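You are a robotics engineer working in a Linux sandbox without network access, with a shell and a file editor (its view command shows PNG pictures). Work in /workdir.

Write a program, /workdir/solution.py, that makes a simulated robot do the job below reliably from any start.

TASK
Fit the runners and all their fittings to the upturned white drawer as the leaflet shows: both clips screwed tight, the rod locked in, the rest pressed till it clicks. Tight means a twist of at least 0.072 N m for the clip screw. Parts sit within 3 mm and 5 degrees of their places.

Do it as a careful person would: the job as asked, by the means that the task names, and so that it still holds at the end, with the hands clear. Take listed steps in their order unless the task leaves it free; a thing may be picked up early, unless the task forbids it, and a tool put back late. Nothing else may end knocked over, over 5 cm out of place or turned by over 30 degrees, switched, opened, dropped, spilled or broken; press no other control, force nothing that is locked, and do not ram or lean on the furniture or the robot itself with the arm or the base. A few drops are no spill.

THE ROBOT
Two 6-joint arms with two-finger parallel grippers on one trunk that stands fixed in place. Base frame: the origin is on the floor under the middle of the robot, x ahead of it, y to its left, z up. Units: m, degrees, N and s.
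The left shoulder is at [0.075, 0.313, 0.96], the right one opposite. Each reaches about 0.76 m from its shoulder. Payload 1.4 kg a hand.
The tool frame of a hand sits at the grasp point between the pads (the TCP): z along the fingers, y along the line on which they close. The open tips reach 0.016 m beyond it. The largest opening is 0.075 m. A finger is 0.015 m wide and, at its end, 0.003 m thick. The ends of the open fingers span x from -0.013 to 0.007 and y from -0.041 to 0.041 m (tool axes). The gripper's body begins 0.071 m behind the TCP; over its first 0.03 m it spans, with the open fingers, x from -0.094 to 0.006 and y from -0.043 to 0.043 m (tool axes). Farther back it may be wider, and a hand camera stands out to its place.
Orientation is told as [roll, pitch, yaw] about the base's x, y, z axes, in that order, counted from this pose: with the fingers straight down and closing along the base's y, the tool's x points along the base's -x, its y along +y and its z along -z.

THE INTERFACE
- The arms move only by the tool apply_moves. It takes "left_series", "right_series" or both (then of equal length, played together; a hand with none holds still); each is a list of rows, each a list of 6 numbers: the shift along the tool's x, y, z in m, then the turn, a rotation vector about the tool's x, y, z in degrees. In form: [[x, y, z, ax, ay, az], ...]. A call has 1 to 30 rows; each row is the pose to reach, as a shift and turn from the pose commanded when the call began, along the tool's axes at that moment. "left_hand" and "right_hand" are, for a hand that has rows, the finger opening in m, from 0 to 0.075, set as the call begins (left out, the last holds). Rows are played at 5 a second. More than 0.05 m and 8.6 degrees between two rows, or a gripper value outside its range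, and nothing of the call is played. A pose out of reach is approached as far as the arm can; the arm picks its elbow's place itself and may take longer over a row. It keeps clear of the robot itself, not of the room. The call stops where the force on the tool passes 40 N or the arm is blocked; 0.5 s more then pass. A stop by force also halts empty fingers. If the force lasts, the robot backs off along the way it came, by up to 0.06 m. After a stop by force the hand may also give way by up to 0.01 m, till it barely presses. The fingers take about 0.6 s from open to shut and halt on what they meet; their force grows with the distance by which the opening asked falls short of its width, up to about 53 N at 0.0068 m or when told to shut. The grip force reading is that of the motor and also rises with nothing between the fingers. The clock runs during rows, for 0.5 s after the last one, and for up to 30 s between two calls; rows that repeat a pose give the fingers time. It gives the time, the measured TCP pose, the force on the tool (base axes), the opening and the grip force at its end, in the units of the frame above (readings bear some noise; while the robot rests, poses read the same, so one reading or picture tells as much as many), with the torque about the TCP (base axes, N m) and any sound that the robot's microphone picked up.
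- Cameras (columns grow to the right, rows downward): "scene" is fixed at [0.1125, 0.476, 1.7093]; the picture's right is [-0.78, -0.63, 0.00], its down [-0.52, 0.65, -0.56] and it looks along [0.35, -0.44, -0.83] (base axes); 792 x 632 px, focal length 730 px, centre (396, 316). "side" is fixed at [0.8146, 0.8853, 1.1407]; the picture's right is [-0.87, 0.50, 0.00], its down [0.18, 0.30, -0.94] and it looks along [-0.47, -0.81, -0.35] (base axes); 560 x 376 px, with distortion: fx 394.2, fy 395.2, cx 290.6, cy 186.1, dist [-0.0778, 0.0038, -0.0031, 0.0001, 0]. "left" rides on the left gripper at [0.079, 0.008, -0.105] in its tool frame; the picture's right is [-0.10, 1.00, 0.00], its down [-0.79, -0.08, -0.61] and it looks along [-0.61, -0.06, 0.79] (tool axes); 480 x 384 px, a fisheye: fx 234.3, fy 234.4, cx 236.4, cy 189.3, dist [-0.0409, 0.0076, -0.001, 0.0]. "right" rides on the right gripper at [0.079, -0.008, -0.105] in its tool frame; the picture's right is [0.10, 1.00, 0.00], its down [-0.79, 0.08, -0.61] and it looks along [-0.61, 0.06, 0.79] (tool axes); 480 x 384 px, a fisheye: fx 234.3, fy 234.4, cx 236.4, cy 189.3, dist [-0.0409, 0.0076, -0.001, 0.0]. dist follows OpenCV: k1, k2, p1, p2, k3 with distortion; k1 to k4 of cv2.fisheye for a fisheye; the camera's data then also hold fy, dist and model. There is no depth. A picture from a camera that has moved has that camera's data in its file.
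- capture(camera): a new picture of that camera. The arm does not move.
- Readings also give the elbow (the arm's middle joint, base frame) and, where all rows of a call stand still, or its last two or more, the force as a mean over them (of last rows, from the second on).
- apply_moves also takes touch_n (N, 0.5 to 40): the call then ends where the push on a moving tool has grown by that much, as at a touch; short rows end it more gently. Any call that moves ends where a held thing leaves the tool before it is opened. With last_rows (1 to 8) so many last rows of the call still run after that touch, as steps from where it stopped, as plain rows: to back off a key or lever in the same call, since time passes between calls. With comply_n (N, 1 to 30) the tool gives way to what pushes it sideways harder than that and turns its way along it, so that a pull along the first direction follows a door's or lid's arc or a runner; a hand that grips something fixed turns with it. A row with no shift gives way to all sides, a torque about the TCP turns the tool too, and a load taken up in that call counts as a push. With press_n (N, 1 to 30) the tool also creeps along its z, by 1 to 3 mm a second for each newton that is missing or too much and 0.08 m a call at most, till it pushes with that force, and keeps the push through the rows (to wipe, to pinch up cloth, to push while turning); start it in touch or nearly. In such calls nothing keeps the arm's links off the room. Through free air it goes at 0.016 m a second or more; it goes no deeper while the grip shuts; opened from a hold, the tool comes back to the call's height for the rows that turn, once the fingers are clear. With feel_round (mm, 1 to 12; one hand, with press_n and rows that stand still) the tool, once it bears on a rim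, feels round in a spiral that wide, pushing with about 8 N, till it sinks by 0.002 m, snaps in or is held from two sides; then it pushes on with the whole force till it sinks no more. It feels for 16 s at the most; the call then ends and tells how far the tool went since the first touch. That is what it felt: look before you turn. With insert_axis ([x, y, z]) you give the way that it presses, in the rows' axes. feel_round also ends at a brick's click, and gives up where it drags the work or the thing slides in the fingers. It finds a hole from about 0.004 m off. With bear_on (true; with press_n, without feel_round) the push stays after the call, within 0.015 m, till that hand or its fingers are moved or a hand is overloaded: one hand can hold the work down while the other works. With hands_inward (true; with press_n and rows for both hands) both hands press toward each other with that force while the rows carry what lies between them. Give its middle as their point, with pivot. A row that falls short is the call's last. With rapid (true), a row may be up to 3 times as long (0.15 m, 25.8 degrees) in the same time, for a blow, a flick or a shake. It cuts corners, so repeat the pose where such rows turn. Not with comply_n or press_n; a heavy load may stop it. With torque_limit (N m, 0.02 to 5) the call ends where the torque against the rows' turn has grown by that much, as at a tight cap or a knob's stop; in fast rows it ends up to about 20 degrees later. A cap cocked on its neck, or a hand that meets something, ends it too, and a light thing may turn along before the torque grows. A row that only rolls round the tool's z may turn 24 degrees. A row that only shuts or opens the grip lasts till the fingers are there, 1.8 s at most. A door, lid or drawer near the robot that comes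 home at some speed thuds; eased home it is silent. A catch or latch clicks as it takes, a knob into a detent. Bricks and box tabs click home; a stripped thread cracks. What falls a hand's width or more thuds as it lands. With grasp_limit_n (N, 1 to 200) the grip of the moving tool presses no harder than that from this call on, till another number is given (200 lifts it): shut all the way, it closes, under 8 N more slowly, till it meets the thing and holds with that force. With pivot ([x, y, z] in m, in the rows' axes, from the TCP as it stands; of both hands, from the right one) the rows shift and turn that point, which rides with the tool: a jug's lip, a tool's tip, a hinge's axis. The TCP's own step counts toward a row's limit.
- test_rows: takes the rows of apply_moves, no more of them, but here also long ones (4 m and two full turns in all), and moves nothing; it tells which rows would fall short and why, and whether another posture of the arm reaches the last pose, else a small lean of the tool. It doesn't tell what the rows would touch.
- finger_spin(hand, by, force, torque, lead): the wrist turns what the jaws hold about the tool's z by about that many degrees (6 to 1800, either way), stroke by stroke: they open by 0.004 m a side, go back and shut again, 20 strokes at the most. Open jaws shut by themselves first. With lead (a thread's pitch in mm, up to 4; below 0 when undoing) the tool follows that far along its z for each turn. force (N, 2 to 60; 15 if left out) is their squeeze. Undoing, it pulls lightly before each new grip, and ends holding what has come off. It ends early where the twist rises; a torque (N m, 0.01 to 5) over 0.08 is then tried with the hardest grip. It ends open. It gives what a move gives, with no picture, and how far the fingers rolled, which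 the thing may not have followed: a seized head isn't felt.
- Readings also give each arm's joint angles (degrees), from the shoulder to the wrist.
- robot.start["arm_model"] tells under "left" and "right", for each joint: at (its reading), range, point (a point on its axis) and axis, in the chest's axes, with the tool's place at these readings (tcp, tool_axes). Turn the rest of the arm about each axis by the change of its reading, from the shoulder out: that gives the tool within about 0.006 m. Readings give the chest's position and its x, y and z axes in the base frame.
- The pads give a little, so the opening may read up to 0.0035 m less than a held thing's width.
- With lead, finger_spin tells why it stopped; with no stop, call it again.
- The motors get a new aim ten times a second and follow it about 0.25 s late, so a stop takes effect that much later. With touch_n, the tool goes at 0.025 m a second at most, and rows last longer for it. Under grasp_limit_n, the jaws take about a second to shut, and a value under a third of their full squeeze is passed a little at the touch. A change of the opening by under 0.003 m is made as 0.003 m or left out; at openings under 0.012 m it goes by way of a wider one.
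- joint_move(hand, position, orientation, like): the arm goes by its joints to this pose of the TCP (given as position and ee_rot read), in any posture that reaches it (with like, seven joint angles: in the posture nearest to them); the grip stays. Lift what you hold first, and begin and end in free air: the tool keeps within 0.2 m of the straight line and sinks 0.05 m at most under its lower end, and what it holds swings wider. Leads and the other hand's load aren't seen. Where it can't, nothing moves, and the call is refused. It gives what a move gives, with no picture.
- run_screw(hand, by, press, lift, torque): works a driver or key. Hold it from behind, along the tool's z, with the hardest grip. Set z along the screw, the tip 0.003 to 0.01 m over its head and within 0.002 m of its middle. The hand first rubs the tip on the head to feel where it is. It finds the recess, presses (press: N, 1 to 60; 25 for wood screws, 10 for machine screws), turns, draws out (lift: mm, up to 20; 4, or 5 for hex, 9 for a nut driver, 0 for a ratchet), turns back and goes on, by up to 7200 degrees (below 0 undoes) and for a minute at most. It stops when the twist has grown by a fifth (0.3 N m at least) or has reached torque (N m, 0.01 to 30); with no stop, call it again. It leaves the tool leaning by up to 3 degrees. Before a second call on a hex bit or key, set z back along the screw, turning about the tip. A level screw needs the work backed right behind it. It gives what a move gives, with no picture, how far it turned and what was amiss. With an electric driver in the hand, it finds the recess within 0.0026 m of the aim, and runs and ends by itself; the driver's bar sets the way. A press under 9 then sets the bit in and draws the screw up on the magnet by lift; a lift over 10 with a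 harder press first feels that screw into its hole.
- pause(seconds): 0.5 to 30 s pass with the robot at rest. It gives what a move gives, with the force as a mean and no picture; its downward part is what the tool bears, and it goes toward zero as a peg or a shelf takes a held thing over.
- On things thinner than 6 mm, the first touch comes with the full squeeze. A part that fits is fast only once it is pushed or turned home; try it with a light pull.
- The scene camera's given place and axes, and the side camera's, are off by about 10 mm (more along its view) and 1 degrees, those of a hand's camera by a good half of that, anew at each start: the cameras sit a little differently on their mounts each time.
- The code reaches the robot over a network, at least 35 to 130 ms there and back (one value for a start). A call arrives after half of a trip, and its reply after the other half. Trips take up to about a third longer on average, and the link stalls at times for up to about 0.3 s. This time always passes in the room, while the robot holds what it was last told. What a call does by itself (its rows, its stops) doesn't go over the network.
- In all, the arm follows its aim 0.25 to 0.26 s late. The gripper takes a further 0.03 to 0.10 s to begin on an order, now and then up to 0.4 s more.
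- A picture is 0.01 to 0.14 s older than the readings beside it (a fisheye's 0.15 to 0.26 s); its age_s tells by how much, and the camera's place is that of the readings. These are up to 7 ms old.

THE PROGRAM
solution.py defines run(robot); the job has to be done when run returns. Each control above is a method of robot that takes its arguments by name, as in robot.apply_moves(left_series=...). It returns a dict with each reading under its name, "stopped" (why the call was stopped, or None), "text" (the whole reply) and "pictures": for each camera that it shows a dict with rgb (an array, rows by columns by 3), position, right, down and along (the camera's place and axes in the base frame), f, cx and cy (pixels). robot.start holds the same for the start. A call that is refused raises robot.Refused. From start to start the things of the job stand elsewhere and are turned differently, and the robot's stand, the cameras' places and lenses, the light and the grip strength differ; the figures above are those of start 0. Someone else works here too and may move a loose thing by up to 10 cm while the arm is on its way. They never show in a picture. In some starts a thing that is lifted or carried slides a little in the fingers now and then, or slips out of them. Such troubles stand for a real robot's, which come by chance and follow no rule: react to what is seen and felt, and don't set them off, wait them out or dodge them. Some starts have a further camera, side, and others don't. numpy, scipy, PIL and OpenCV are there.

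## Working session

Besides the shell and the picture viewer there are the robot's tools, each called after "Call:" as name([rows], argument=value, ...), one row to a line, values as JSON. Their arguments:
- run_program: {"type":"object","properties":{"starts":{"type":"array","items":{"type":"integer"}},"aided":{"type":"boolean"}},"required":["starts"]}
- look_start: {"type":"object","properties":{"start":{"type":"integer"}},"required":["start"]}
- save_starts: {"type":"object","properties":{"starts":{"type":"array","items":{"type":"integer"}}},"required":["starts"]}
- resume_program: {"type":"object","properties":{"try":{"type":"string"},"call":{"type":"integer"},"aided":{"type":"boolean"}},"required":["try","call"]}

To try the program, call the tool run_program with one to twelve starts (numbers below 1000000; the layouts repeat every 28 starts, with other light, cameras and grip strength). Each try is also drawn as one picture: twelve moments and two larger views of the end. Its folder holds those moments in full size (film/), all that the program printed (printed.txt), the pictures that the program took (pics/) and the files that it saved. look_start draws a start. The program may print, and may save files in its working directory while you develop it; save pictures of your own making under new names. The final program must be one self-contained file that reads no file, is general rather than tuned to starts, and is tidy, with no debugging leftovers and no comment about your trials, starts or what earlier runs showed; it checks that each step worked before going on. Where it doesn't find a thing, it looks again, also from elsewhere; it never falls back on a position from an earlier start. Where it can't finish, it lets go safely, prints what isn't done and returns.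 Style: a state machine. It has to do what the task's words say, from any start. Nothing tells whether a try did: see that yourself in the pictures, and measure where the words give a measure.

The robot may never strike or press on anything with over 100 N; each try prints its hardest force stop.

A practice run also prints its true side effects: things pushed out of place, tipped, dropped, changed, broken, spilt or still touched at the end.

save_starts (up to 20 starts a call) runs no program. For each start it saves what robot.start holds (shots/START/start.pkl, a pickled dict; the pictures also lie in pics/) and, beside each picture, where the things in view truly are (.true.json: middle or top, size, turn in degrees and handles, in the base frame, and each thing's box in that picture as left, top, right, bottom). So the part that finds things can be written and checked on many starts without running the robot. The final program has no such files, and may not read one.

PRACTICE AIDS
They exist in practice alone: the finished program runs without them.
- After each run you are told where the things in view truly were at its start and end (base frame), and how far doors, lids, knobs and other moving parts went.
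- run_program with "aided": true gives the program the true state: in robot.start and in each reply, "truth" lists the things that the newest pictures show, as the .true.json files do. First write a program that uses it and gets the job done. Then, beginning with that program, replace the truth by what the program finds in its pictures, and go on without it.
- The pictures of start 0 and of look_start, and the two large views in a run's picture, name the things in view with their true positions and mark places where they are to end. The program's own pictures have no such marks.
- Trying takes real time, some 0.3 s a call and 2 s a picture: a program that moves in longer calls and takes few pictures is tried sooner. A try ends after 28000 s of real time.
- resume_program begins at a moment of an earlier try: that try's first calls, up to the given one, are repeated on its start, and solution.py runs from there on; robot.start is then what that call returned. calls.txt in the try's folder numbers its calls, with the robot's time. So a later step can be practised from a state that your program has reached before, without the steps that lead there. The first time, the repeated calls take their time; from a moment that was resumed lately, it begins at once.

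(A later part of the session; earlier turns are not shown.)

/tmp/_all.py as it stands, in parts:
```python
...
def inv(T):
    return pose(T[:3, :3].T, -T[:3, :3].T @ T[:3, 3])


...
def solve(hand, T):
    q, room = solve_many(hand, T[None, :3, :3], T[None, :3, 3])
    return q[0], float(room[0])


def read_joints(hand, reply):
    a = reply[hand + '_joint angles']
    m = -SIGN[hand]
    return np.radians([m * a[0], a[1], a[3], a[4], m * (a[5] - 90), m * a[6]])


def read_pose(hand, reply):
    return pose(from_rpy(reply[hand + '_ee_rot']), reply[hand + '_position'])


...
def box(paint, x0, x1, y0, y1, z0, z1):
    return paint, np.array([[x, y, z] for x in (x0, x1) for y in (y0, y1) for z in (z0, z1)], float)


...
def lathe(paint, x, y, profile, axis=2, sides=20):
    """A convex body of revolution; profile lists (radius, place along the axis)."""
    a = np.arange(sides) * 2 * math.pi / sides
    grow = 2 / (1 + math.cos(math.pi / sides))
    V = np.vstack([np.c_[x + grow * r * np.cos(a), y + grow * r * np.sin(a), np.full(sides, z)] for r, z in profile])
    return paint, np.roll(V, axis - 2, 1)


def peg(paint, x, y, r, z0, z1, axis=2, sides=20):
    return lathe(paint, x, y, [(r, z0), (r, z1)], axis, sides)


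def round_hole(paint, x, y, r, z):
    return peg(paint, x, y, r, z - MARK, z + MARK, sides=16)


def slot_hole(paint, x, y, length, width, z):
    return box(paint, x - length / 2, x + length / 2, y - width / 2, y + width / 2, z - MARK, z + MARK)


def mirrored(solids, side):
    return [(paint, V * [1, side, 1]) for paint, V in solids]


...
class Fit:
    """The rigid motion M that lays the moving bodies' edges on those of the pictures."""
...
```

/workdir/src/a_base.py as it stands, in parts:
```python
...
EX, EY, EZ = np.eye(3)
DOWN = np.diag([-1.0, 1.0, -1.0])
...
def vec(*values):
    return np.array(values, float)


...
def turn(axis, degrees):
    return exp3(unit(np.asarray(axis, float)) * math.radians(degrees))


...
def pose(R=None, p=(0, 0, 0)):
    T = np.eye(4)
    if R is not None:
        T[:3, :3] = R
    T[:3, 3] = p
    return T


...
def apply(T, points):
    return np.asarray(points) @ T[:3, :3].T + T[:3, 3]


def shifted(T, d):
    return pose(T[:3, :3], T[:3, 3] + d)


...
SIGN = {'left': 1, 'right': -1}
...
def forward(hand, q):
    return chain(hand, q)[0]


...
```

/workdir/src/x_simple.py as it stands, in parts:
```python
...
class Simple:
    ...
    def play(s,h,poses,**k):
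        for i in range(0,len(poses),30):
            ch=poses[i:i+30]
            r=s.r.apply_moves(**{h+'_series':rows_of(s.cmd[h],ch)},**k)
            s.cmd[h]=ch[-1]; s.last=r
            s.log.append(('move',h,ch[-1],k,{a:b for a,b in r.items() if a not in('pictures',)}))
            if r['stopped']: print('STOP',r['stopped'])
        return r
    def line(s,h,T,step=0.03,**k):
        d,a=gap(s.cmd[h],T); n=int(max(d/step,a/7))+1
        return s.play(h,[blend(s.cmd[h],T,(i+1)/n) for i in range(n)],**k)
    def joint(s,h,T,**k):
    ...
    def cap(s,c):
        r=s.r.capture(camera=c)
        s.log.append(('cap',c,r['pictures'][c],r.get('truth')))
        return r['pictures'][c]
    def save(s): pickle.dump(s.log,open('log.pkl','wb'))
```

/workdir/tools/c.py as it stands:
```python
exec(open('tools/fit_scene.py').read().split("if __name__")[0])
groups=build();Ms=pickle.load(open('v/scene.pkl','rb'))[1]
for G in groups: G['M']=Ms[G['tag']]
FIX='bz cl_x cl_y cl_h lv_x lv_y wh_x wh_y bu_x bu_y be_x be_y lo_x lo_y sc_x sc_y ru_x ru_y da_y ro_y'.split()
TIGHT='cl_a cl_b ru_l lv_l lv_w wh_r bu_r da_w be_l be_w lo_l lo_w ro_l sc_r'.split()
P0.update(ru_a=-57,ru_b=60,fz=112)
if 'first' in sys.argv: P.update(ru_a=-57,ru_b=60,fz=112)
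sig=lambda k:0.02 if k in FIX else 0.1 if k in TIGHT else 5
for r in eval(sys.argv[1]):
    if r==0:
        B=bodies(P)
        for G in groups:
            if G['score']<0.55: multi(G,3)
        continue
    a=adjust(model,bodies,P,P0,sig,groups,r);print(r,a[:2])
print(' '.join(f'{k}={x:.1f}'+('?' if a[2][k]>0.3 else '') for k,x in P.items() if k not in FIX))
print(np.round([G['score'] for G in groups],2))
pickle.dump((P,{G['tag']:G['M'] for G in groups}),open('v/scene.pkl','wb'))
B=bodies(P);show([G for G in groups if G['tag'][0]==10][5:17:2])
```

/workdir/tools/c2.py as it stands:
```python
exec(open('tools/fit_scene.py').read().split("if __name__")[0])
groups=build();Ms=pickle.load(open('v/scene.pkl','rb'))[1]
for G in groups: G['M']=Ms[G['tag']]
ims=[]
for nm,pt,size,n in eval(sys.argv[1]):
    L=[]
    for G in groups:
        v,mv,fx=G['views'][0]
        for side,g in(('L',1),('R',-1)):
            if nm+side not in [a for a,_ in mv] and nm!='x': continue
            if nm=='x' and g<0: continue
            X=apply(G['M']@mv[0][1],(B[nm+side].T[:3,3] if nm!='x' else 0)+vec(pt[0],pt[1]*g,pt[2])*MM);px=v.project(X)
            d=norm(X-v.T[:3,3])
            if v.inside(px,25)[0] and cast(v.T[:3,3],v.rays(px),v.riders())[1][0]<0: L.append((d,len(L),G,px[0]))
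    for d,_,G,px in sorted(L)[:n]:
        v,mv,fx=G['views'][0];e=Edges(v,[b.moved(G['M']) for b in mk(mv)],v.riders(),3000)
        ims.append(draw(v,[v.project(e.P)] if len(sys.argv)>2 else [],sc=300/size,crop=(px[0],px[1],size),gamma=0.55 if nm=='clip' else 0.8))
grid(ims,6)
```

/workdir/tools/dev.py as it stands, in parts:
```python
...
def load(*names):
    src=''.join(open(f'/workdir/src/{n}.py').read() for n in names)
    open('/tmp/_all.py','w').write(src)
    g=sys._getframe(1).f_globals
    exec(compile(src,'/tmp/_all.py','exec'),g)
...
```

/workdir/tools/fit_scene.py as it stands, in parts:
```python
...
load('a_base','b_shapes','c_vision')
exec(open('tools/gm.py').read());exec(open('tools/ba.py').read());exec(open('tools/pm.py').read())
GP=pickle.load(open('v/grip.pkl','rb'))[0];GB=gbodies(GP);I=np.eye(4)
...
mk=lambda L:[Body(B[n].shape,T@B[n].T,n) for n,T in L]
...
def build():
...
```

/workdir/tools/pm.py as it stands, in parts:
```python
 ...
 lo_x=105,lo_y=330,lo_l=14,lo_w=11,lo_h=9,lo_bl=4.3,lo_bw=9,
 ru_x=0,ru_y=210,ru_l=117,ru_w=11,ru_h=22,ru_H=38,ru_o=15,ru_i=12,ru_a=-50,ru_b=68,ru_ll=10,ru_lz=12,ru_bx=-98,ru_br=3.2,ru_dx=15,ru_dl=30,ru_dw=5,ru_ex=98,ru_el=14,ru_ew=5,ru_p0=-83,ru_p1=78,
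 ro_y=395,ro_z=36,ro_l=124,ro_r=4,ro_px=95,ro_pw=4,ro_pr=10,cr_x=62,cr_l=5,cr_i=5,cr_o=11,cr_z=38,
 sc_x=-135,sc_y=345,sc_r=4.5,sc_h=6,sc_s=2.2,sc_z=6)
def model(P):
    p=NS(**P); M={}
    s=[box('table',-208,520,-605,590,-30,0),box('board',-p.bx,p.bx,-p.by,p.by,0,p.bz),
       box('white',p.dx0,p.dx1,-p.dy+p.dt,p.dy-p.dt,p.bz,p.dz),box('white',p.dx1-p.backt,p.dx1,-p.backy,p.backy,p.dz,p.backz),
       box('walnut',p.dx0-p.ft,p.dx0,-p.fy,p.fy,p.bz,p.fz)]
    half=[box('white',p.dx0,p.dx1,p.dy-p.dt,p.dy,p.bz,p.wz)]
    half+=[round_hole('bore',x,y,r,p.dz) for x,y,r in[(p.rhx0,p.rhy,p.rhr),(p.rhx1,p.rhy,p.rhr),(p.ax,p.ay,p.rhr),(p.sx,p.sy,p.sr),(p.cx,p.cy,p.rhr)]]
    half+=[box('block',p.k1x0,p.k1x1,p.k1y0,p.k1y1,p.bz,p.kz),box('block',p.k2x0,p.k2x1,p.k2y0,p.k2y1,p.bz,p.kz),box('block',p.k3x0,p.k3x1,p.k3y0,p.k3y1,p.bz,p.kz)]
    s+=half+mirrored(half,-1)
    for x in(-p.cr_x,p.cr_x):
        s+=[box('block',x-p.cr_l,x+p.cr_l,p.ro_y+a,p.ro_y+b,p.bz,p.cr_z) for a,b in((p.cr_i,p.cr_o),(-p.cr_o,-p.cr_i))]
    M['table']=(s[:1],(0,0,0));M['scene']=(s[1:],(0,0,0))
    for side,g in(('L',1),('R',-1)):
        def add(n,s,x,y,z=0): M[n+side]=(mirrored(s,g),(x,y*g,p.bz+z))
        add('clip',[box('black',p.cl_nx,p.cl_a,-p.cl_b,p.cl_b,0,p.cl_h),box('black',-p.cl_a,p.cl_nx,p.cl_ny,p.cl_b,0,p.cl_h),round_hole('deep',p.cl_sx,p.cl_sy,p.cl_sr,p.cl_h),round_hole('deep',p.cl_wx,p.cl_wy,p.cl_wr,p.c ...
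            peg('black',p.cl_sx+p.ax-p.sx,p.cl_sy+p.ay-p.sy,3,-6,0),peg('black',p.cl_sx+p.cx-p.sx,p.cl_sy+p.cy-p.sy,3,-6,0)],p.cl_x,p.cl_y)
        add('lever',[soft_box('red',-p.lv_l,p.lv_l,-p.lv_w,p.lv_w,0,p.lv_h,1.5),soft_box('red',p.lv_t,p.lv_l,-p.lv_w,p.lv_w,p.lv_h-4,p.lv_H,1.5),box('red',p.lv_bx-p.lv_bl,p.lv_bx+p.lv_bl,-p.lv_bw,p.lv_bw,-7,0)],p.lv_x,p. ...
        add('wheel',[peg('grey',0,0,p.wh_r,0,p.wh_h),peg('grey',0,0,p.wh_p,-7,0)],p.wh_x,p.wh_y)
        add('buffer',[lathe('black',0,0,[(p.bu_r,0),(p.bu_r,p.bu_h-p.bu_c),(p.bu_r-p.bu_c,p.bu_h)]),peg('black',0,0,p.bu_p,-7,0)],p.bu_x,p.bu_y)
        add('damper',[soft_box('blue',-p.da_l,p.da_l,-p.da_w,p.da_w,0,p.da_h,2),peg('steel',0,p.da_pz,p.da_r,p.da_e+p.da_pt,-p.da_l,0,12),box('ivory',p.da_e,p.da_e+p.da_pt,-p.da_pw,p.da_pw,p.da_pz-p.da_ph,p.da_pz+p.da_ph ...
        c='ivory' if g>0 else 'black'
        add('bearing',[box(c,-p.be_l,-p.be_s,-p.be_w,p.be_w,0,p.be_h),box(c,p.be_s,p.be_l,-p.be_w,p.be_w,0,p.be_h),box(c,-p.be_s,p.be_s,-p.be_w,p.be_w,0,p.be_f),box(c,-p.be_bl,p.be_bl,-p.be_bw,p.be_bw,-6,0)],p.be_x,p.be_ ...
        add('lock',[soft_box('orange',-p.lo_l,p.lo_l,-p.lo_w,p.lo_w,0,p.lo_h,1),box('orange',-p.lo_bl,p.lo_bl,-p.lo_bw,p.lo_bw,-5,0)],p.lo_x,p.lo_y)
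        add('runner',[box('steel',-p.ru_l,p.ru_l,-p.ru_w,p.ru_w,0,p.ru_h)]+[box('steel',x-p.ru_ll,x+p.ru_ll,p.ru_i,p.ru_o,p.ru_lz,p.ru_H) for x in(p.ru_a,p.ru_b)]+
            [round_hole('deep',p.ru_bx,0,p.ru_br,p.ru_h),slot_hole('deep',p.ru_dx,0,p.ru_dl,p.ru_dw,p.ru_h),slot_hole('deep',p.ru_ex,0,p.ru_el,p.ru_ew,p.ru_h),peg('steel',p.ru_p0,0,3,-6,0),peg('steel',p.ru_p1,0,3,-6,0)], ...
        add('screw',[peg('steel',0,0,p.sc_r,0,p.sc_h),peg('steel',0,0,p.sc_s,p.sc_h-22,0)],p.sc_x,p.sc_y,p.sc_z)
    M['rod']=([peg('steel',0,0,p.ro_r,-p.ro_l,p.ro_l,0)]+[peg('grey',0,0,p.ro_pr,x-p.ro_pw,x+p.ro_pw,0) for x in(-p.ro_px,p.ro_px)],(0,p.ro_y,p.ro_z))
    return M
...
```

View /workdir/v/a.png

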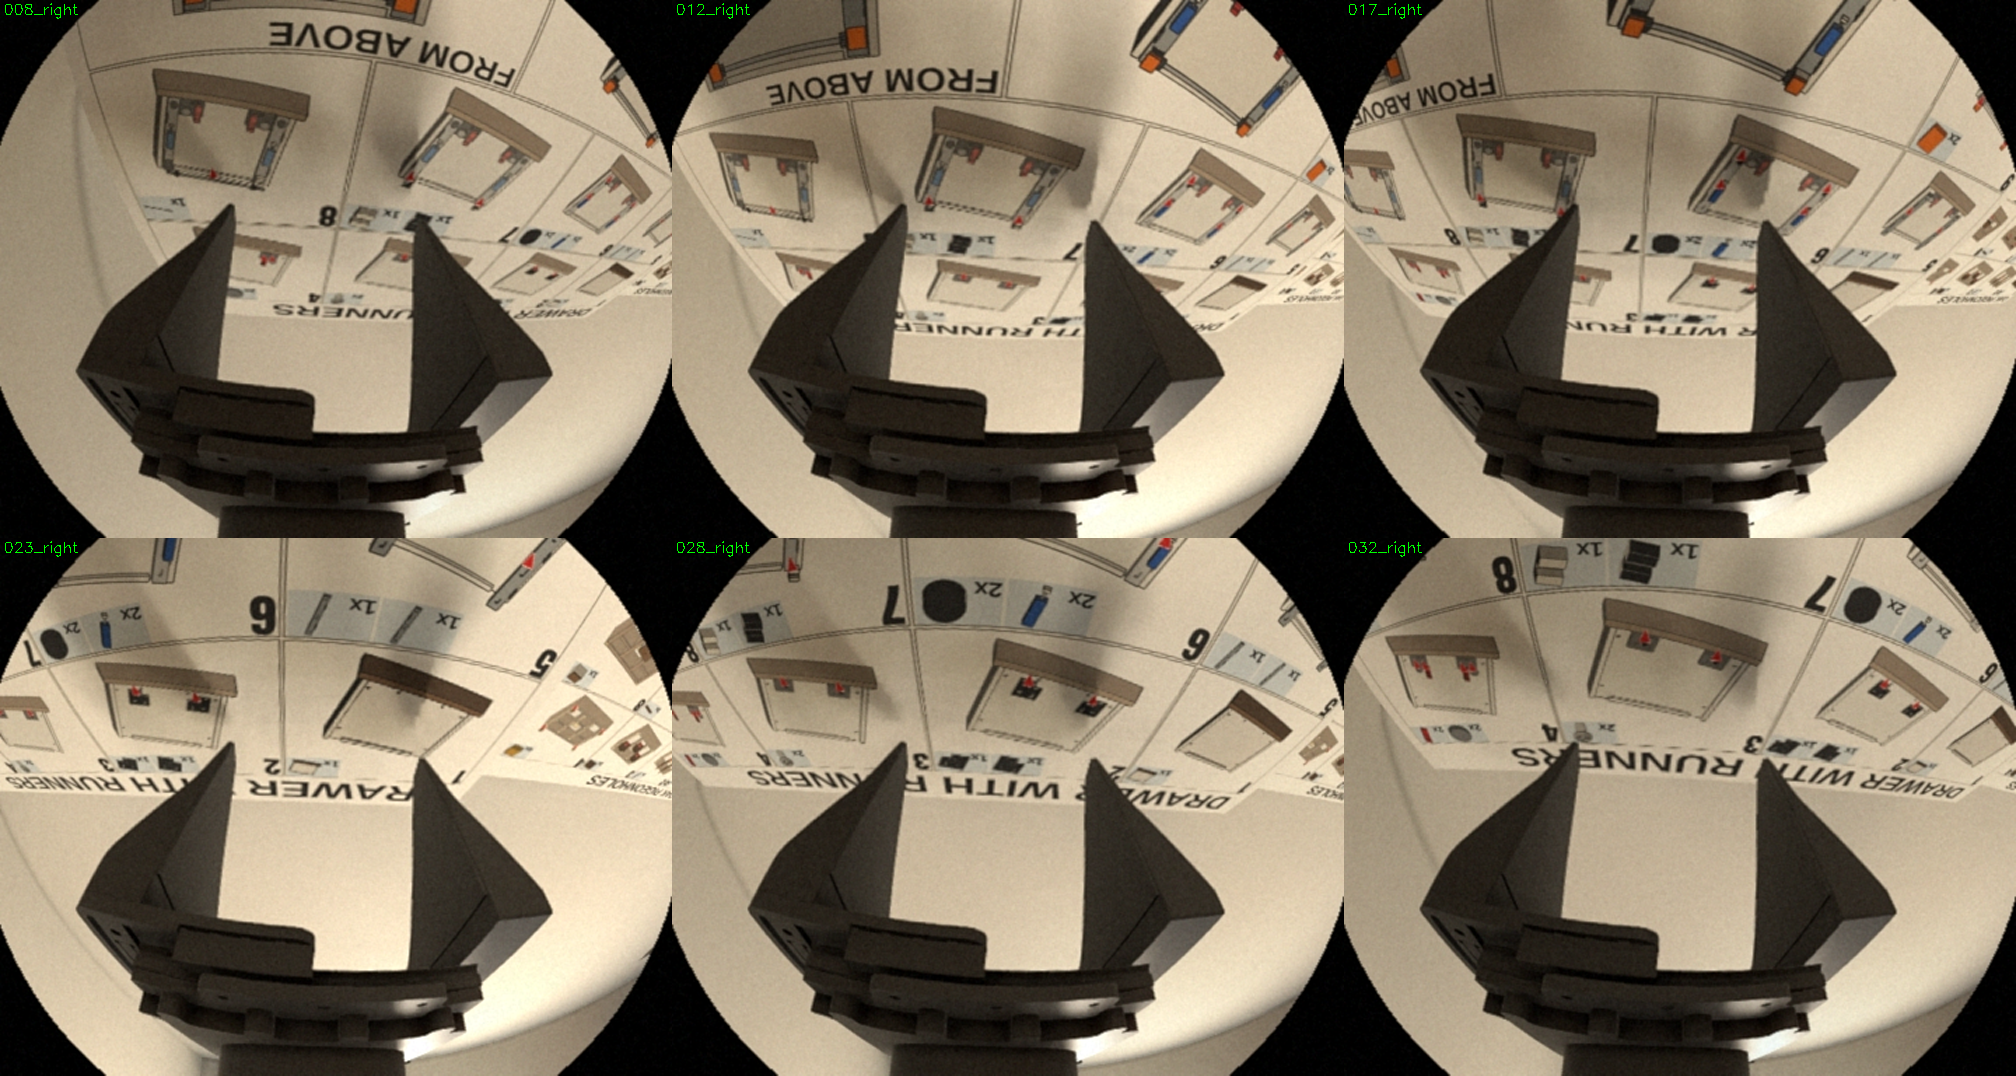

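```bash
cd /workdir && python - <<'E'
import re,pickle
s=open('tools/pm.py').read()
s=s.replace("ru_x=0,ru_y=210,ru_l=117,ru_w=11,ru_h=22,ru_H=38,ru_o=15,ru_i=12,ru_a=-50,ru_b=68,ru_ll=10,ru_lz=12,","ru_x=0,ru_y=212,ru_l=117,ru_w=13,ru_h=21,ru_H=38,ru_o=13,ru_i=11.4,ru_a=-58,ru_b=60,ru_ll=10,ru_lz=15,ru_hy=-2,")
s=s.replace("[box('steel',x-p.ru_ll,x+p.ru_ll,p.ru_i,p.ru_o,p.ru_lz,p.ru_H) for x in(p.ru_a,p.ru_b)]","[('steel',np.array([[x+a*l,y,z] for a in(-1,1) for y in(p.ru_i,p.ru_o) for l,z in((p.ru_lz,p.ru_h),(p.ru_ll,p.ru_H))])) for x in(p.ru_a,p.ru_b)]")
s=s.replace("p.ru_bx,0,","p.ru_bx,p.ru_hy,").replace("p.ru_dx,0,","p.ru_dx,p.ru_hy,").replace("p.ru_ex,0,","p.ru_ex,p.ru_hy,")
s=s.replace("sc_r=4.5,sc_h=6,sc_s=2.2,sc_z=6)","sc_r=4.5,sc_h=4,sc_s=2.2,sc_z=8,\n sd_y=-391,sd_z=34,sd_x0=-110,sd_x1=-92,sd_x2=-20,sd_x3=0,sd_x4=100,sd_r=15,sd_q=12,sd_s=3,ra_x0=-105,ra_x1=100,ra_a=-367,ra_b=-371,ra_c=-411,ra_d=-415,ra_z=26,\n sl_lo_l=9,sl_lo_w=18,sl_lv_x=0,sl_lv_l=14.8,sl_lv_w=5.6,sl_da_x=0,sl_da_l=30,sl_be_l=14.6,sl_r=3.1,k4x0=127,k4x1=138,k4y0=100,k4y1=152)")
s=s.replace("    M['table']=","""    s+=[box('block',p.ra_x0,p.ra_x1,p.ra_b,p.ra_a,p.bz,p.ra_z),box('block',p.ra_x0,p.ra_x1,p.ra_d,p.ra_c,p.bz,p.ra_z)]
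    half=[slot_hole('pit',p.lo_x,p.lo_y,p.sl_lo_l,p.sl_lo_w,p.bz),slot_hole('pit',p.lv_x+p.sl_lv_x,p.lv_y,p.sl_lv_l,p.sl_lv_w,p.bz),slot_hole('pit',p.da_x+p.sl_da_x,p.da_y,p.sl_da_l,p.sl_lv_w,p.bz),slot_hole('pit',p.be_x,p.be_y,p.sl_be_l,p.sl_lv_w,p.bz),round_hole('pit',p.wh_x,p.wh_y,p.sl_r,p.bz),round_hole('pit',p.bu_x,p.bu_y,p.sl_r,p.bz)]
    s+=half+mirrored(half,-1)
    M['driver']=([lathe('yellow',0,0,[(p.sd_q,p.sd_x0),(p.sd_r,p.sd_x0+6),(p.sd_r,p.sd_x1)],0),lathe('black',0,0,[(p.sd_r,p.sd_x1),(p.sd_r,p.sd_x1+40),(p.sd_q,p.sd_x2)],0),peg('yellow',0,0,p.sd_q,p.sd_x2,p.sd_x3,0),peg('steel',0,0,p.sd_s,p.sd_x3,p.sd_x4,0,12)],(0,p.sd_y,p.sd_z))
    M['table']=""")
open('tools/pm.py','w').write(s)
P,M=pickle.load(open('v/scene.pkl','rb'))
for k in list(P):
    if k[:3] in('ru_','sc_'): del P[k]
P.update(da_r=1.8,bu_c=2,bu_h=13,ru_ex=94,ru_bx=-100)
pickle.dump((P,M),open('v/scene.pkl','wb'))
E
sed -i 's/^P0.update(ru_a=-57,ru_b=60,fz=112)/P0.update(fz=112)/; s/sc_r.\.split()/sc_r da_r'"'"'.split()/; s/ru_x ru_y da_y/ru_x da_y/' tools/c.py; export OMP_NUM_THREADS=1; python tools/c.py "[5,5,4,4,3,3,2,2,1.5]" | tail -n +9; python tools/c2.py "[('runner',(-57,12,25),100,3),('runner',(60,12,25),100,3),('damper',(-10,0,8),110,3),('lever',(0,0,8),70,3),('buffer',(0,0,6),40,3),('screw',(0,0,3),40,3),('x',(-30,-390,30),240,3),('x',(-130,160,30),100,3),('x',(130,140,30),100,3),('bearing',(0,0,10),60,3)]" 1
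```

```text
1.5 (np.float64(0.6649892730329475), 108)
bx=175.0 by=430.0 dy=140.1 dt=12.4 dx0=-114.8 dx1=125.1 dz=84.8 wz=97.9 backt=12.6 backy=96.3 backz=98.0 ft=17.9 fy=154.7 fz=110.1 rhx0=-80.0 rhx1=80.0 rhy=117.8 rhr=3.1 ax=-92.0 ay=55.0 sx=-100.0 sy=72.0 sr=2.3 cx=-105.9 cy=90.0 k1x0=96.1 k1x1=137.7 k1y0=140.5 k1y1=152.7 kz=29.2 k2x0=-126.1 k2x1=-102.2 k2y0=155.8 k2y1=167.6 k3x0=-145.4 k3x1=-133.9? k3y0=148.3? k3y1=167.7 cl_nx=-10.9 cl_ny=-8.9 cl_sx=-12.0 cl_sy=-0.1 cl_sr=2.4 cl_wx=12.0 cl_wy=11.9 cl_wr=3.1 cl_lx=14.0 cl_ly=-14.0 cl_ll=14.8 cl_lw=5.7 cl_a=26.0 cl_b=25.8 lv_l=20.8 lv_w=6.9 lv_h=9.4 lv_t=13.2 lv_H=17.1 lv_bx=0.0? lv_bl=7.0? lv_bw=2.3? wh_r=10.7 wh_h=9.6 wh_p=3.0? bu_r=7.7 bu_h=10.7 bu_c=0.1 bu_p=3.0? da_x=76.0 da_l=25.6 da_w=7.8 da_h=15.1 da_e=-46.8 da_pt=4.6 da_pw=4.7 da_pz=7.4 da_ph=6.0 da_r=1.6 da_bx=0.0? da_bl=14.0? da_bw=2.3? be_l=13.7 be_w=10.7 be_h=21.2 be_s=4.7 be_f=7.2 be_bl=7.0? be_bw=2.3? lo_l=13.7 lo_w=10.8 lo_h=8.1 lo_bl=4.3? lo_bw=9.0? ru_y=211.9 ru_l=116.9 ru_w=13.0 ru_h=21.5 ru_H=36.3 ru_o=12.4 ru_i=11.8 ru_a=-61.9 ru_b=56.1 ru_ll=11.9 ru_lz=12.1 ru_hy=0.1 ru_bx=-100.1 ru_br=3.2 ru_dx=-0.0 ru_dl=30.8 ru_dw=5.8 ru_ex=93.9 ru_el=14.4 ru_ew=5.8 ru_p0=-83.0? ru_p1=78.0? ro_z=36.5 ro_l=123.8 ro_r=4.3 ro_px=97.3 ro_pw=4.0 ro_pr=9.5 cr_x=60.0 cr_l=4.9 cr_i=4.6 cr_o=9.9 cr_z=37.3 sc_r=4.4 sc_h=7.9? sc_s=3.1? sc_z=2.2 sd_y=-395.1 sd_z=30.6 sd_x0=-106.4 sd_x1=-91.9 sd_x2=-24.9 sd_x3=-2.3 sd_x4=100.2? sd_r=18.4 sd_q=12.8 sd_s=0.3 ra_x0=-103.5? ra_x1=99.4 ra_a=-371.9 ra_b=-372.2 ra_c=-411.4 ra_d=-412.2 ra_z=22.6 sl_lo_l=8.5 sl_lo_w=21.1? sl_lv_x=0.9 sl_lv_l=14.9 sl_lv_w=6.0 sl_da_x=-6.0 sl_da_l=30.8 sl_be_l=15.0 sl_r=3.0 k4x0=127.0? k4x1=138.0? k4y0=100.0? k4y1=152.0?
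[0.7  0.66 0.69 0.61 0.66 0.73 0.6  0.7  0.73 0.72 0.74 0.74 0.65 0.58 0.67 0.75 0.76 0.74 0.67 0.68 0.64 0.68 0.62 0.58 0.67 0.66 0.71 0.72 0.69 0.6  0.64
 0.66 0.55 0.46 0.63 0.67 0.76 0.5  0.7  0.67 0.66 0.71 0.69 0.67 0.68 0.73 0.7  0.74 0.73 0.72 0.73 0.75 0.74 0.67 0.6  0.63 0.75 0.77 0.77 0.7  0.64 0.65
 0.61 0.59 0.32 0.37 0.67 0.67 0.67 0.64 0.62 0.63 0.66 0.52 0.45 0.66 0.33 0.74 0.76 0.49 0.75 0.67 0.74 0.73 0.72 0.72 0.74 0.64 0.73 0.78 0.63 0.67 0.65
 0.66 0.75 0.74 0.72 0.71 0.75 0.33 0.7  0.74 0.77 0.68 0.66 0.66 0.68 0.7 ]
```

View /workdir/v/a.png

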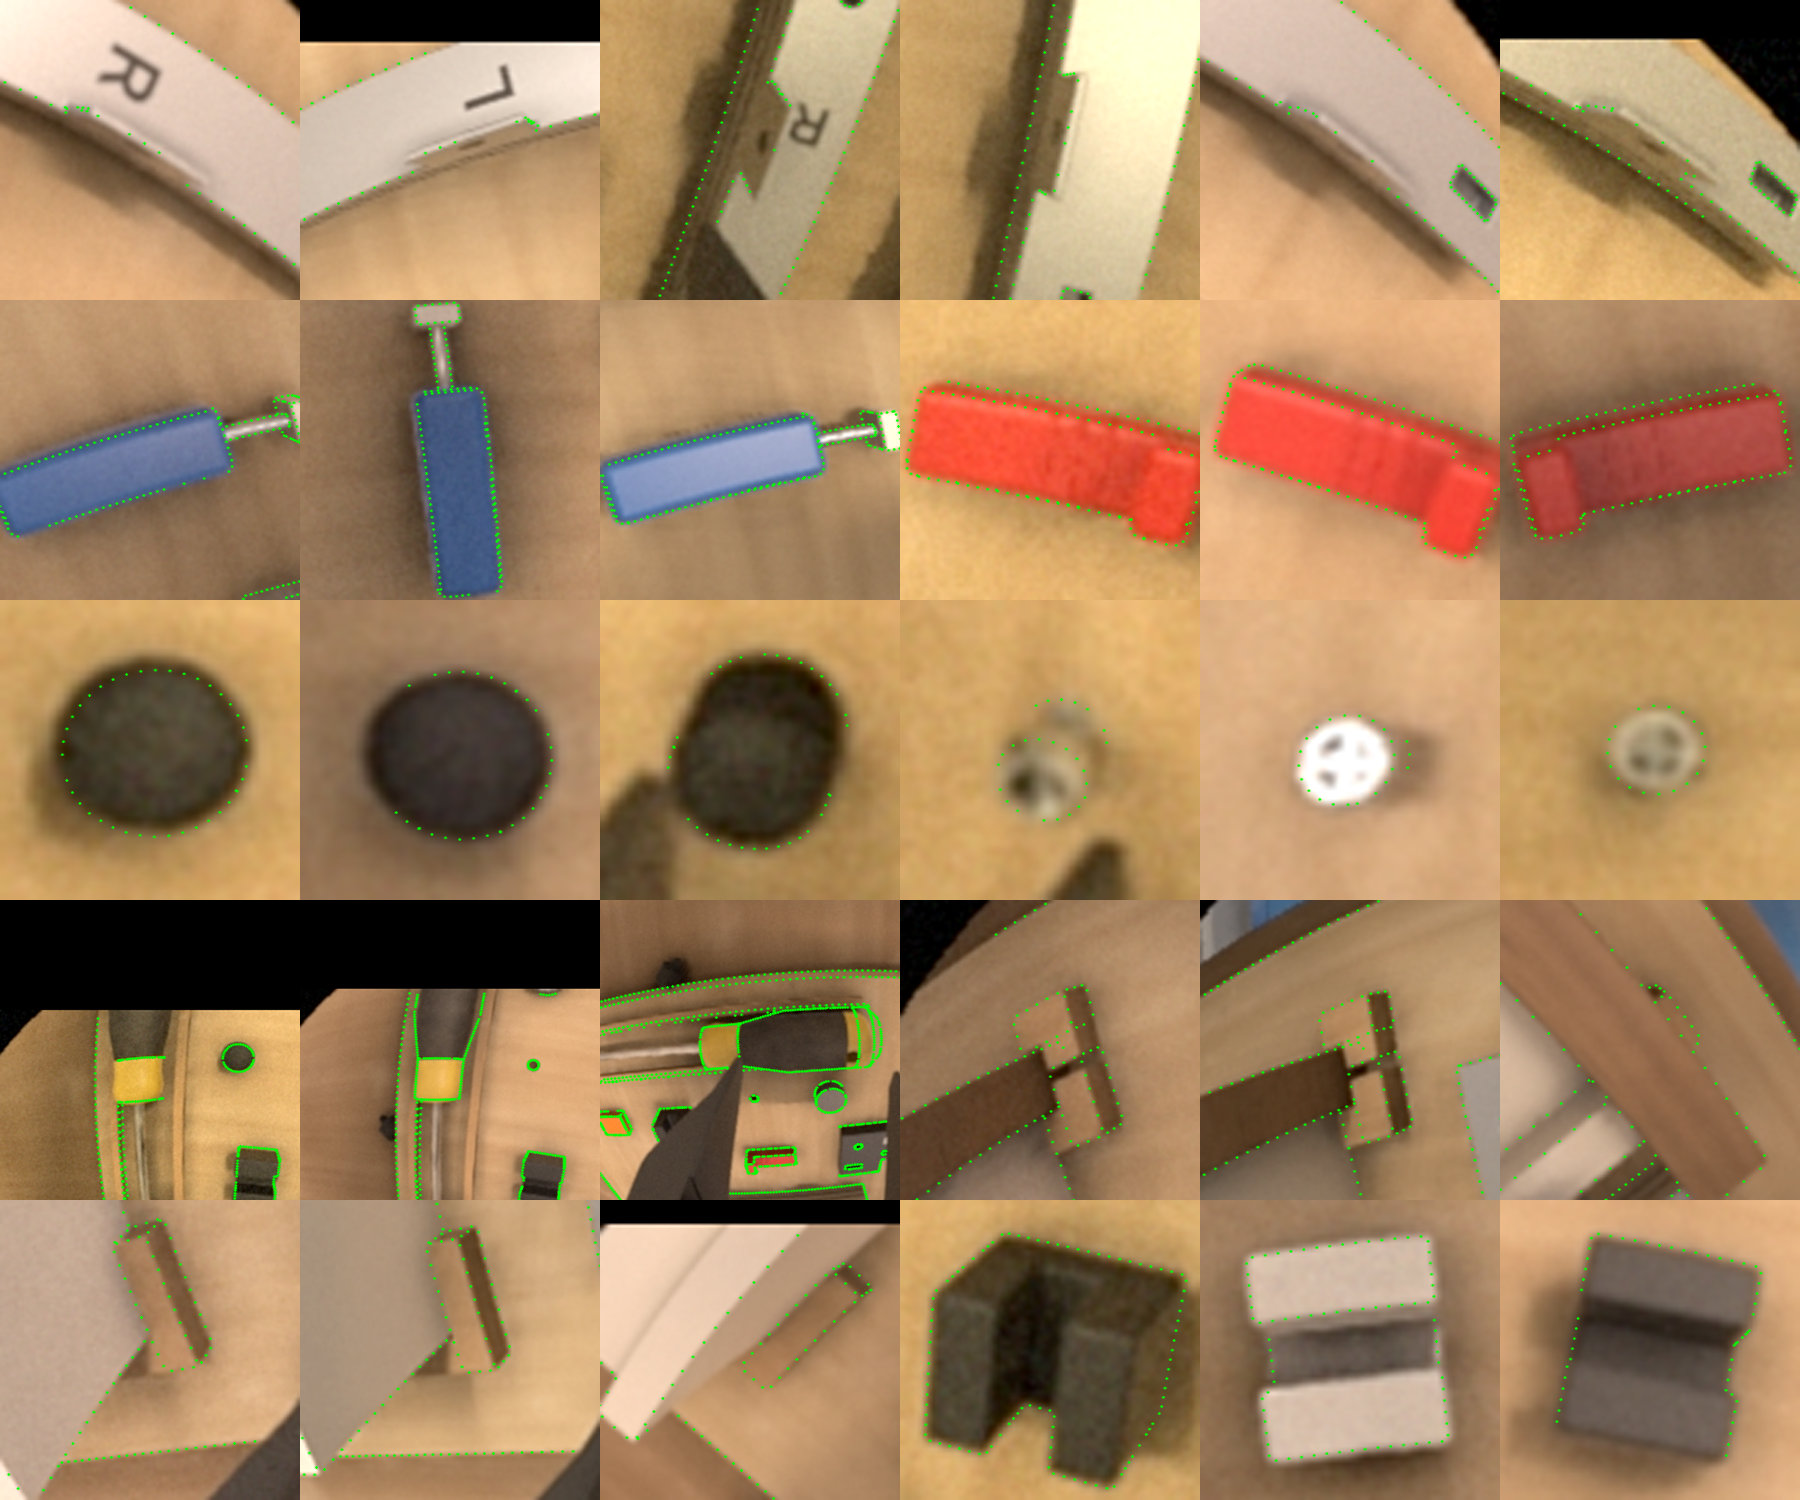

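```bash
cd /workdir && cat > tools/c3.py <<'E'
exec(open('tools/fit_scene.py').read().split("if __name__")[0])
groups=build();Ms=pickle.load(open('v/scene.pkl','rb'))[1]
D=[]
for G in groups:
    v,mv,fx=G['views'][0];F=Fit([v],mk(mv),mk(fx),G['centre'],G['prior'],Ms[G['tag']],(2,1.5))
    s,k,h=G['tag']
    if F.score<0.5: continue
    cam=inv(F.M)@v.T;T=cam@inv(G['HE']);q=read_joints(h,G['reply'])
    D.append((s,h,q,T,cam,G['cmd'],read_pose(h,G['reply']),G['HE'],np.sqrt(np.diag(F.covariance))))
pickle.dump(D,open('v/fk.pkl','wb'))
np.set_printoptions(precision=2)
for key in((15,'left'),(10,'right'),(20,'right')):
    print(key)
    for s,h,q,T,cam,cmd,R,HE,sd in D:
        if (s,h)==key: print(np.degrees(q).round(0),np.degrees(solve(h,T)[0]-q),np.degrees(q-solve(h,cmd)[0]),((T-R)[:3,3]*1e3).round(1))
E
export OMP_NUM_THREADS=1; python tools/c3.py
```

```text
(15, 'left')
[ -2.  24. 100.  70.   0.  -0.] [ 0.37 -3.16  4.33 -5.11 -1.98  1.85] [ 0.35 -1.1   1.13 -0.62 -0.36  1.96] [ 0.2  9.1 -5.5]
[  2.  27. 119.  46.  -0.   2.] [-1.32 -2.23  1.64 -1.02 -1.4  -1.02] [-0.23 -0.8  -0.28  2.79  0.46 -0.79] [-1.2 -2.3  4.1]
[ -8.  20. 124.  37.   0.  -8.] [-1.13 -1.83  3.21 -4.22 -1.83  0.08] [ 0.21  1.05 -0.95  1.    0.3   0.91] [-0.1  0.3 -3.6]
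[ 2. 42. 92. 53. -0.  1.] [-1.82 -4.15  6.82 -7.91 -1.56 -1.59] [-0.05 -1.13  1.03 -2.5   0.36 -1.22] [ 0.8 -7.4 -3.5]
[ 2. 61. 56. 70. -0.  1.] [-0.52 -4.54  9.19 -8.79 -1.55 -0.13] [ 0.09 -1.38  0.84 -2.16  0.3  -0.39] [ 0.7  0.9 -6.5]
[-9. 57. 62. 63.  0. -8.] [ 0.1  -1.56  5.73 -4.56 -1.93  1.29] [ 0.19  1.35 -0.26  0.72  0.3   1.19] [ -6.5   8.7 -12. ]
[  7.  45.  88.  49.   0. -70.] [-0.98 -1.95  4.17 -4.98 -1.74  1.87] [-0.33  1.69 -0.66  1.17  0.1   1.87] [-1.9 -2.  -4.5]
[ 10.  27. 119.  38.  -0. -71.] [-0.82 -1.21  2.58 -3.96 -1.71 -0.18] [-0.62  0.83 -0.21  2.18  0.   -0.82] [ 1.4  0.8 -3.8]
[ 14.  10. 143.  29.  -0. -66.] [-1.19 -0.5   1.03 -3.78 -1.77 -0.79] [-0.29  0.87 -0.2   1.54  0.   -0.79] [ 8.9  2.8 -3.3]
[-22.   9. 140.  32.   0.  56.] [-1.59 -1.56  2.68 -4.17 -2.15 -4.16] [ 0.23  0.87  0.66 -0.53  0.4  -1.87] [-0.3 -1.3 -2.6]
[-16.  24. 116.  38.   0.  64.] [-2.25 -2.82  4.93 -4.99 -2.19 -1.98] [-0.11 -0.86  0.64 -1.48  0.3  -0.91] [-6.7 -4.8 -1. ]
[-12.  42.  86.  50.   0.  67.] [-1.77 -3.47  6.04 -6.17 -2.05 -1.23] [-0.08 -1.18  0.97 -1.89  0.3  -0.68] [-3.6 -6.5  1.1]
[ 6. 42. 87. 50. -0. 84.] [-1.71 -2.14  4.39 -5.   -1.74 -1.64] [-0.09 -0.08 -1.07  0.75  0.   -1.69] [ 0.4 -7.4 -1. ]
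[  9.  11. 138.  33.  -0.  89.] [-1.07 -0.47  0.72 -3.15 -1.66 -0.55] [-0.71  1.24 -0.82  1.98 -0.1  -1.01] [9.7 2.  0.8]
[-10.  17. 103.  59.   0.  -8.] [-0.8  -2.42  3.94 -5.11 -1.88  2.44] [ 0.5  -1.2   1.35 -1.35  0.3   2.6 ] [ 2.7  2.8 -5.4]
[-34.  35.  87.  65.   5. -32.] [-0.32 -2.73  4.22 -5.41 -2.79  0.62] [ 0.33 -0.83  0.59 -0.69 -0.86  1.82] [ 6.2  3.5 -4.7]
[-27.  55.  49.  75.   1. -28.] [-1.59 -3.27  6.72 -6.67 -1.94 -1.05] [-0.11 -0.86  0.11 -0.55  0.8  -0.81] [ 0.2 -8.4 -4.8]
[-36.  56.  47.  76.   0.  42.] [-1.12 -2.72  5.8  -5.9  -2.35 -3.02] [ 0.29 -1.19  0.48 -0.08  0.5  -1.91] [ 0.1 -5.1 -3.5]
[-51.  27. 100.  56.   1.  30.] [-0.97  1.42 -1.05 -2.35 -2.56 -0.03] [0.19 0.96 0.08 1.86 0.7  1.29] [ 9.9 -9.4 -5.4]
[-11.  18.  97.  66.   0. -10.] [-2.05 -2.28  3.83 -4.76 -1.93  0.65] [-0.3   1.63  0.56 -0.69  0.1   1.1 ] [ 0.7 -4.9 -6.3]
(10, 'right')
[29. 36. 81. 63. -0. -1.] [-0.63  4.79 -5.11  4.61  0.23 -2.64] [ 0.31 -1.01  1.    0.11 -0.5  -0.39] [ 3.3 -6.2 -8.1]
[29. 36. 81. 63. -0. -1.] [-0.65  4.63 -5.01  4.46  0.22 -2.57] [ 0.31 -0.91  1.    0.01 -0.5  -0.19] [ 3.6 -6.5 -8.4]
[30. 36. 81. 63. -0. -1.] [-0.76  4.69 -5.    4.51  0.17 -2.58] [ 0.41 -0.91  0.9   0.01 -0.4  -0.19] [ 3.9 -6.4 -8.4]
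[29. 36. 81. 62. -0. -1.] [-0.67  4.67 -4.97  4.46  0.18 -2.57] [ 0.31 -0.91  0.9  -0.19 -0.4  -0.19] [ 3.1 -6.5 -8.3]
[30. 36. 81. 62. -0. -1.] [-0.77  4.7  -5.02  4.38  0.24 -2.55] [ 0.41 -0.91  0.9  -0.09 -0.4  -0.19] [ 3.7 -6.6 -8.3]
[ 13.  29. 100.  52.  -0.  62.] [-0.55  4.16 -3.55  3.15 -0.47 -2.58] [ 0.49  1.61 -0.85  0.64 -0.2  -0.41] [-0.5 -3.1 -9.4]
[ 22.  43.  74.  62.  -0. -37.] [-0.57  4.86 -5.87  4.9   0.53 -2.11] [-0.38 -1.33  0.88 -0.45 -0.3   0.52] [ 3.7 -6.3 -8.9]
[ 17.  56.  50.  66.  -6. -42.] [ -0.1    7.12 -10.92   8.03   0.72  -1.89] [-0.02 -1.02  0.17 -0.1   0.6   0.54] [  1.   -3.9 -10.7]
[14. 56. 49. 65. 12. 52.] [ -0.61   6.57 -10.11   7.51  -0.74  -2.68] [ 0.38 -1.3   0.64 -0.31 -0.45 -0.37] [ -1.7  -4.4 -10.3]
[ 2. 54. 60. 76. -1.  2.] [-0.05  5.66 -7.73  5.94 -0.23 -1.53] [-0.29  1.39 -0.55 -0.23 -0.49  0.44] [ 0.5 -1.1 -6.3]
[-9. 35. 86. 48. 11. 50.] [-0.23  4.31 -4.97  4.66 -0.9  -1.74] [-0.35 -1.13  0.8  -0.45 -0.55 -0.38] [-1.1  0.  -9.5]
[ -8.  21. 110.  41.  11.  51.] [-0.31  4.19 -3.43  3.17 -0.9  -1.88] [-0.21  1.2  -0.74  0.7  -0.55 -0.25] [ -1.7   0.1 -10.3]
[-2. 46. 67. 58. 12. 57.] [-0.49  4.92 -6.75  5.58 -0.94 -2.21] [-0.18 -1.24  0.73 -0.25 -0.6  -0.28] [-1.4 -2.4 -9.5]
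(20, 'right')
[ -3.  24. 101.  70.   0.  -5.] [ 1.07 -2.74  4.53 -5.62  2.8  -0.72] [-0.35 -1.3   1.53 -0.82 -0.56 -2.24] [ 0.7 -3.8 -8.6]
[ -8.  27. 118.  46.   1.  -7.] [ 1.43 -1.74  3.45 -4.29  2.63  0.59] [ 0.51 -1.06  0.    2.66 -0.42  0.99] [-1.7 -1.  -5.4]
[  3.  19. 124.  37.   0.   1.] [ 1.2  -1.16  3.22 -4.39  3.06 -0.49] [ 0.    0.7  -0.85  1.14  0.3  -1.7 ] [ 0.  -3.9 -6.4]
[ 6. 56. 63. 62.  0.  4.] [ 1.12 -2.14  6.22 -5.8   3.21 -0.2 ] [ 0.27  1.72 -0.88  1.07  0.2  -1.23] [ -3.9  -1.3 -10.5]
[-12.  46.  86.  50.   0.  66.] [ 1.13 -1.91  4.67 -5.58  2.9  -1.05] [ 0.22  1.72 -0.82  0.99  0.4  -1.58] [-1.7 -0.4 -7.1]
[-15.  28. 117.  38.   0.  66.] [ 1.   -1.34  3.26 -4.6   2.88  0.27] [ 0.39  1.25 -0.21  1.96  0.4   0.99] [-1.2 -2.8 -6.3]
[-21.  12. 140.  30.   0.  60.] [ 0.57 -0.88  2.61 -4.69  2.62 -0.19] [ 0.73  1.66 -0.62  1.36  0.4   1.63] [ 0.3 -6.2 -7.1]
[ 15.   7. 142.  32.   0. -64.] [ 2.53 -1.57  2.88 -4.77  3.15  2.27] [-0.19  0.89 -0.38 -0.41  0.    1.41] [ 3.   2.  -1.8]
[ 10.  23. 119.  37.   0. -69.] [ 2.34 -2.08  3.92 -5.51  3.09  1.57] [ 0.18 -1.04  0.96 -1.71  0.1   0.88] [ 0.9  4.2 -0.6]
[  8.  41.  88.  48.   0. -71.] [ 2.03 -2.37  4.98 -6.4   3.15  1.05] [ 0.47 -1.38  1.21 -2.23  0.1   0.97] [ 1.9  6.6 -0.7]
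[-10.  42.  88.  50.   0. -88.] [ 1.8  -2.59  5.55 -6.22  2.85  1.45] [ 0.14 -1.22  0.73 -0.11  0.3   1.74] [-0.5  5.3 -1.4]
[  6.  16. 104.  58.   0.   3.] [ 1.3  -2.36  4.06 -5.38  3.02 -1.66] [-0.15 -0.95  1.09 -1.64  0.   -2.65] [ 3.4 -2.8 -6. ]
[24. 51. 56. 71. -1. 25.] [ 2.22 -3.22  6.54 -6.64  2.99  1.39] [ 0.01 -0.53 -1.03 -0.04 -0.6   0.71] [-1.2  9.4 -5.6]
[22. 60. 38. 72.  3. 23.] [ 2.09 -4.94  9.53 -7.62  2.83  1.18] [ 0.24 -2.    0.99  0.38 -0.66  0.84] [-2.3 11.  -1. ]
[ 33.  53.  58.  70.   1. -46.] [ 0.55 -4.44  9.24 -7.87  3.42  0.22] [-0.16  1.76 -0.51 -0.55  0.6   1.24] [ 0.4 -6.4 -4.1]
[ 48.  23. 106.  54.   0. -33.] [ 2.76 -0.4   1.47 -3.72  3.68  1.61] [ 0.01  1.29 -0.91  1.92  0.3  -1.09] [ 1.1  9.7 -3.6]
[ 6. 16. 99. 66.  0.  5.] [ 1.89 -2.43  4.11 -5.25  3.09 -0.21] [ 0.15  0.91  0.99 -0.9   0.4  -1.25] [ 2.6  0.8 -6.8]
```

```bash
cd /workdir && cat > src/x_fric.py <<'E'
def run(robot):
    S=Simple(robot);rng=np.random.default_rng(1)
    rod=[t for t in robot.start['truth'] if t['name']=='pinion rod'][0]['centre']
    c=vec(rod[0],rod[1]-0.3955,0.72)
    def note(tag): S.log.append(('note',tag))
    for h in SIGN: S.joint(h,pose(DOWN,[0.25,0.45*SIGN[h],0.95]))
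    for h in SIGN:
        g=SIGN[h]
        note('random');n=0
        while n<36:
            big=n%3==2
            R=turn(EY,rng.uniform(-45,25) if big else rng.uniform(-15,8))@turn(EX,rng.uniform(-35,35) if big else rng.uniform(-5,5))@turn(EZ,rng.uniform(-100,100))@DOWN
            y=rng.uniform(0.04,0.42);T=pose(R,c+vec(rng.uniform(-0.14,0.17),g*y,rng.uniform(0.15,0.2)))
            if solve(h,T)[1]<3 or apply(T,vec(-0.09,0,-0.07))[0]>c[0]+0.25: continue
            n+=1;S.joint(h,T);S.play(h,[T]*2);S.cap(h)
        T=pose(DOWN,c+vec(-0.06,0.08*g,0.14));S.joint(h,T);q=solve(h,T)[0]
        note('steps')
        for d in list(np.arange(0,3.1,0.5))+list(np.arange(2.75,-0.6,-0.25))+list(np.arange(-0.25,2.6,0.25)):
            S.play(h,[forward(h,q+np.radians(d)*vec(1,-1,1,-1,1,1))]);S.cap(h)
        note('dither')
        for k in range(4):
            S.joint(h,forward(h,q+np.radians(rng.choice([-3,3],6))*vec(1,0.5,0.5,1,1,1)))
            b=np.radians([0.35,1.1,0.85,0.45,0.5,0.45])*vec(1,-1,1,-1,1,1)
            P=[forward(h,q+b*a*(-1)**i) for i,a in enumerate(np.linspace(2.0,0.6,8)) for _ in range(2)]+[T]
            S.play(h,P);S.cap(h)
        note('joint_move')
        for k in range(3):
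            S.joint(h,forward(h,q+np.radians(rng.choice([-3,3],6))*vec(1,0.5,0.5,1,1,1)))
            r=robot.joint_move(hand=h,position=[float(x) for x in T[:3,3]],orientation=[0,0,0]);S.cmd[h]=T
            S.log.append(('move',h,T,'jm',{a:b for a,b in r.items() if a!='pictures'}));S.play(h,[T])
        note('touch')
        T=pose(DOWN,c+vec(-0.03,0.05*g,0.125));S.line(h,T,**{h+'_hand':0.0});S.play(h,[T]*4);S.cap(h)
        for kw in (dict(touch_n=5),dict(touch_n=12),dict(press_n=10),dict(press_n=25)):
            note(str(kw))
            S.play(h,[shifted(T,vec(0,0,-0.005*i)) for i in range(1,11 if 'touch_n' in kw else 5)]+([shifted(T,vec(0,0,-0.02))]*15 if 'press_n' in kw else []),**kw);S.cap(h)
            X=S.cmd[h];S.play(h,[X]*2);S.cap(h)
            S.play(h,[shifted(X,vec(0,0,0.01*i)) for i in range(1,5)]);S.play(h,[S.cmd[h]]*2);S.cap(h)
            r=robot.joint_move(hand=h,position=[float(x) for x in T[:3,3]],orientation=[0,0,0]);S.cmd[h]=T
            S.log.append(('move',h,T,'jm',{a:b for a,b in r.items() if a!='pictures'}))
        S.line(h,shifted(T,vec(0,0,0.08)),**{h+'_hand':0.075})
        S.joint(h,pose(DOWN,[0.25,0.45*g,0.95]))
        S.save()
E
sed -i "s/if r\['stopped'\]: print('STOP',r\['stopped'\])/pass/" src/x_simple.py
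cat src/a_base.py src/x_simple.py src/x_fric.py > solution.py
```

```text
(no output)
```

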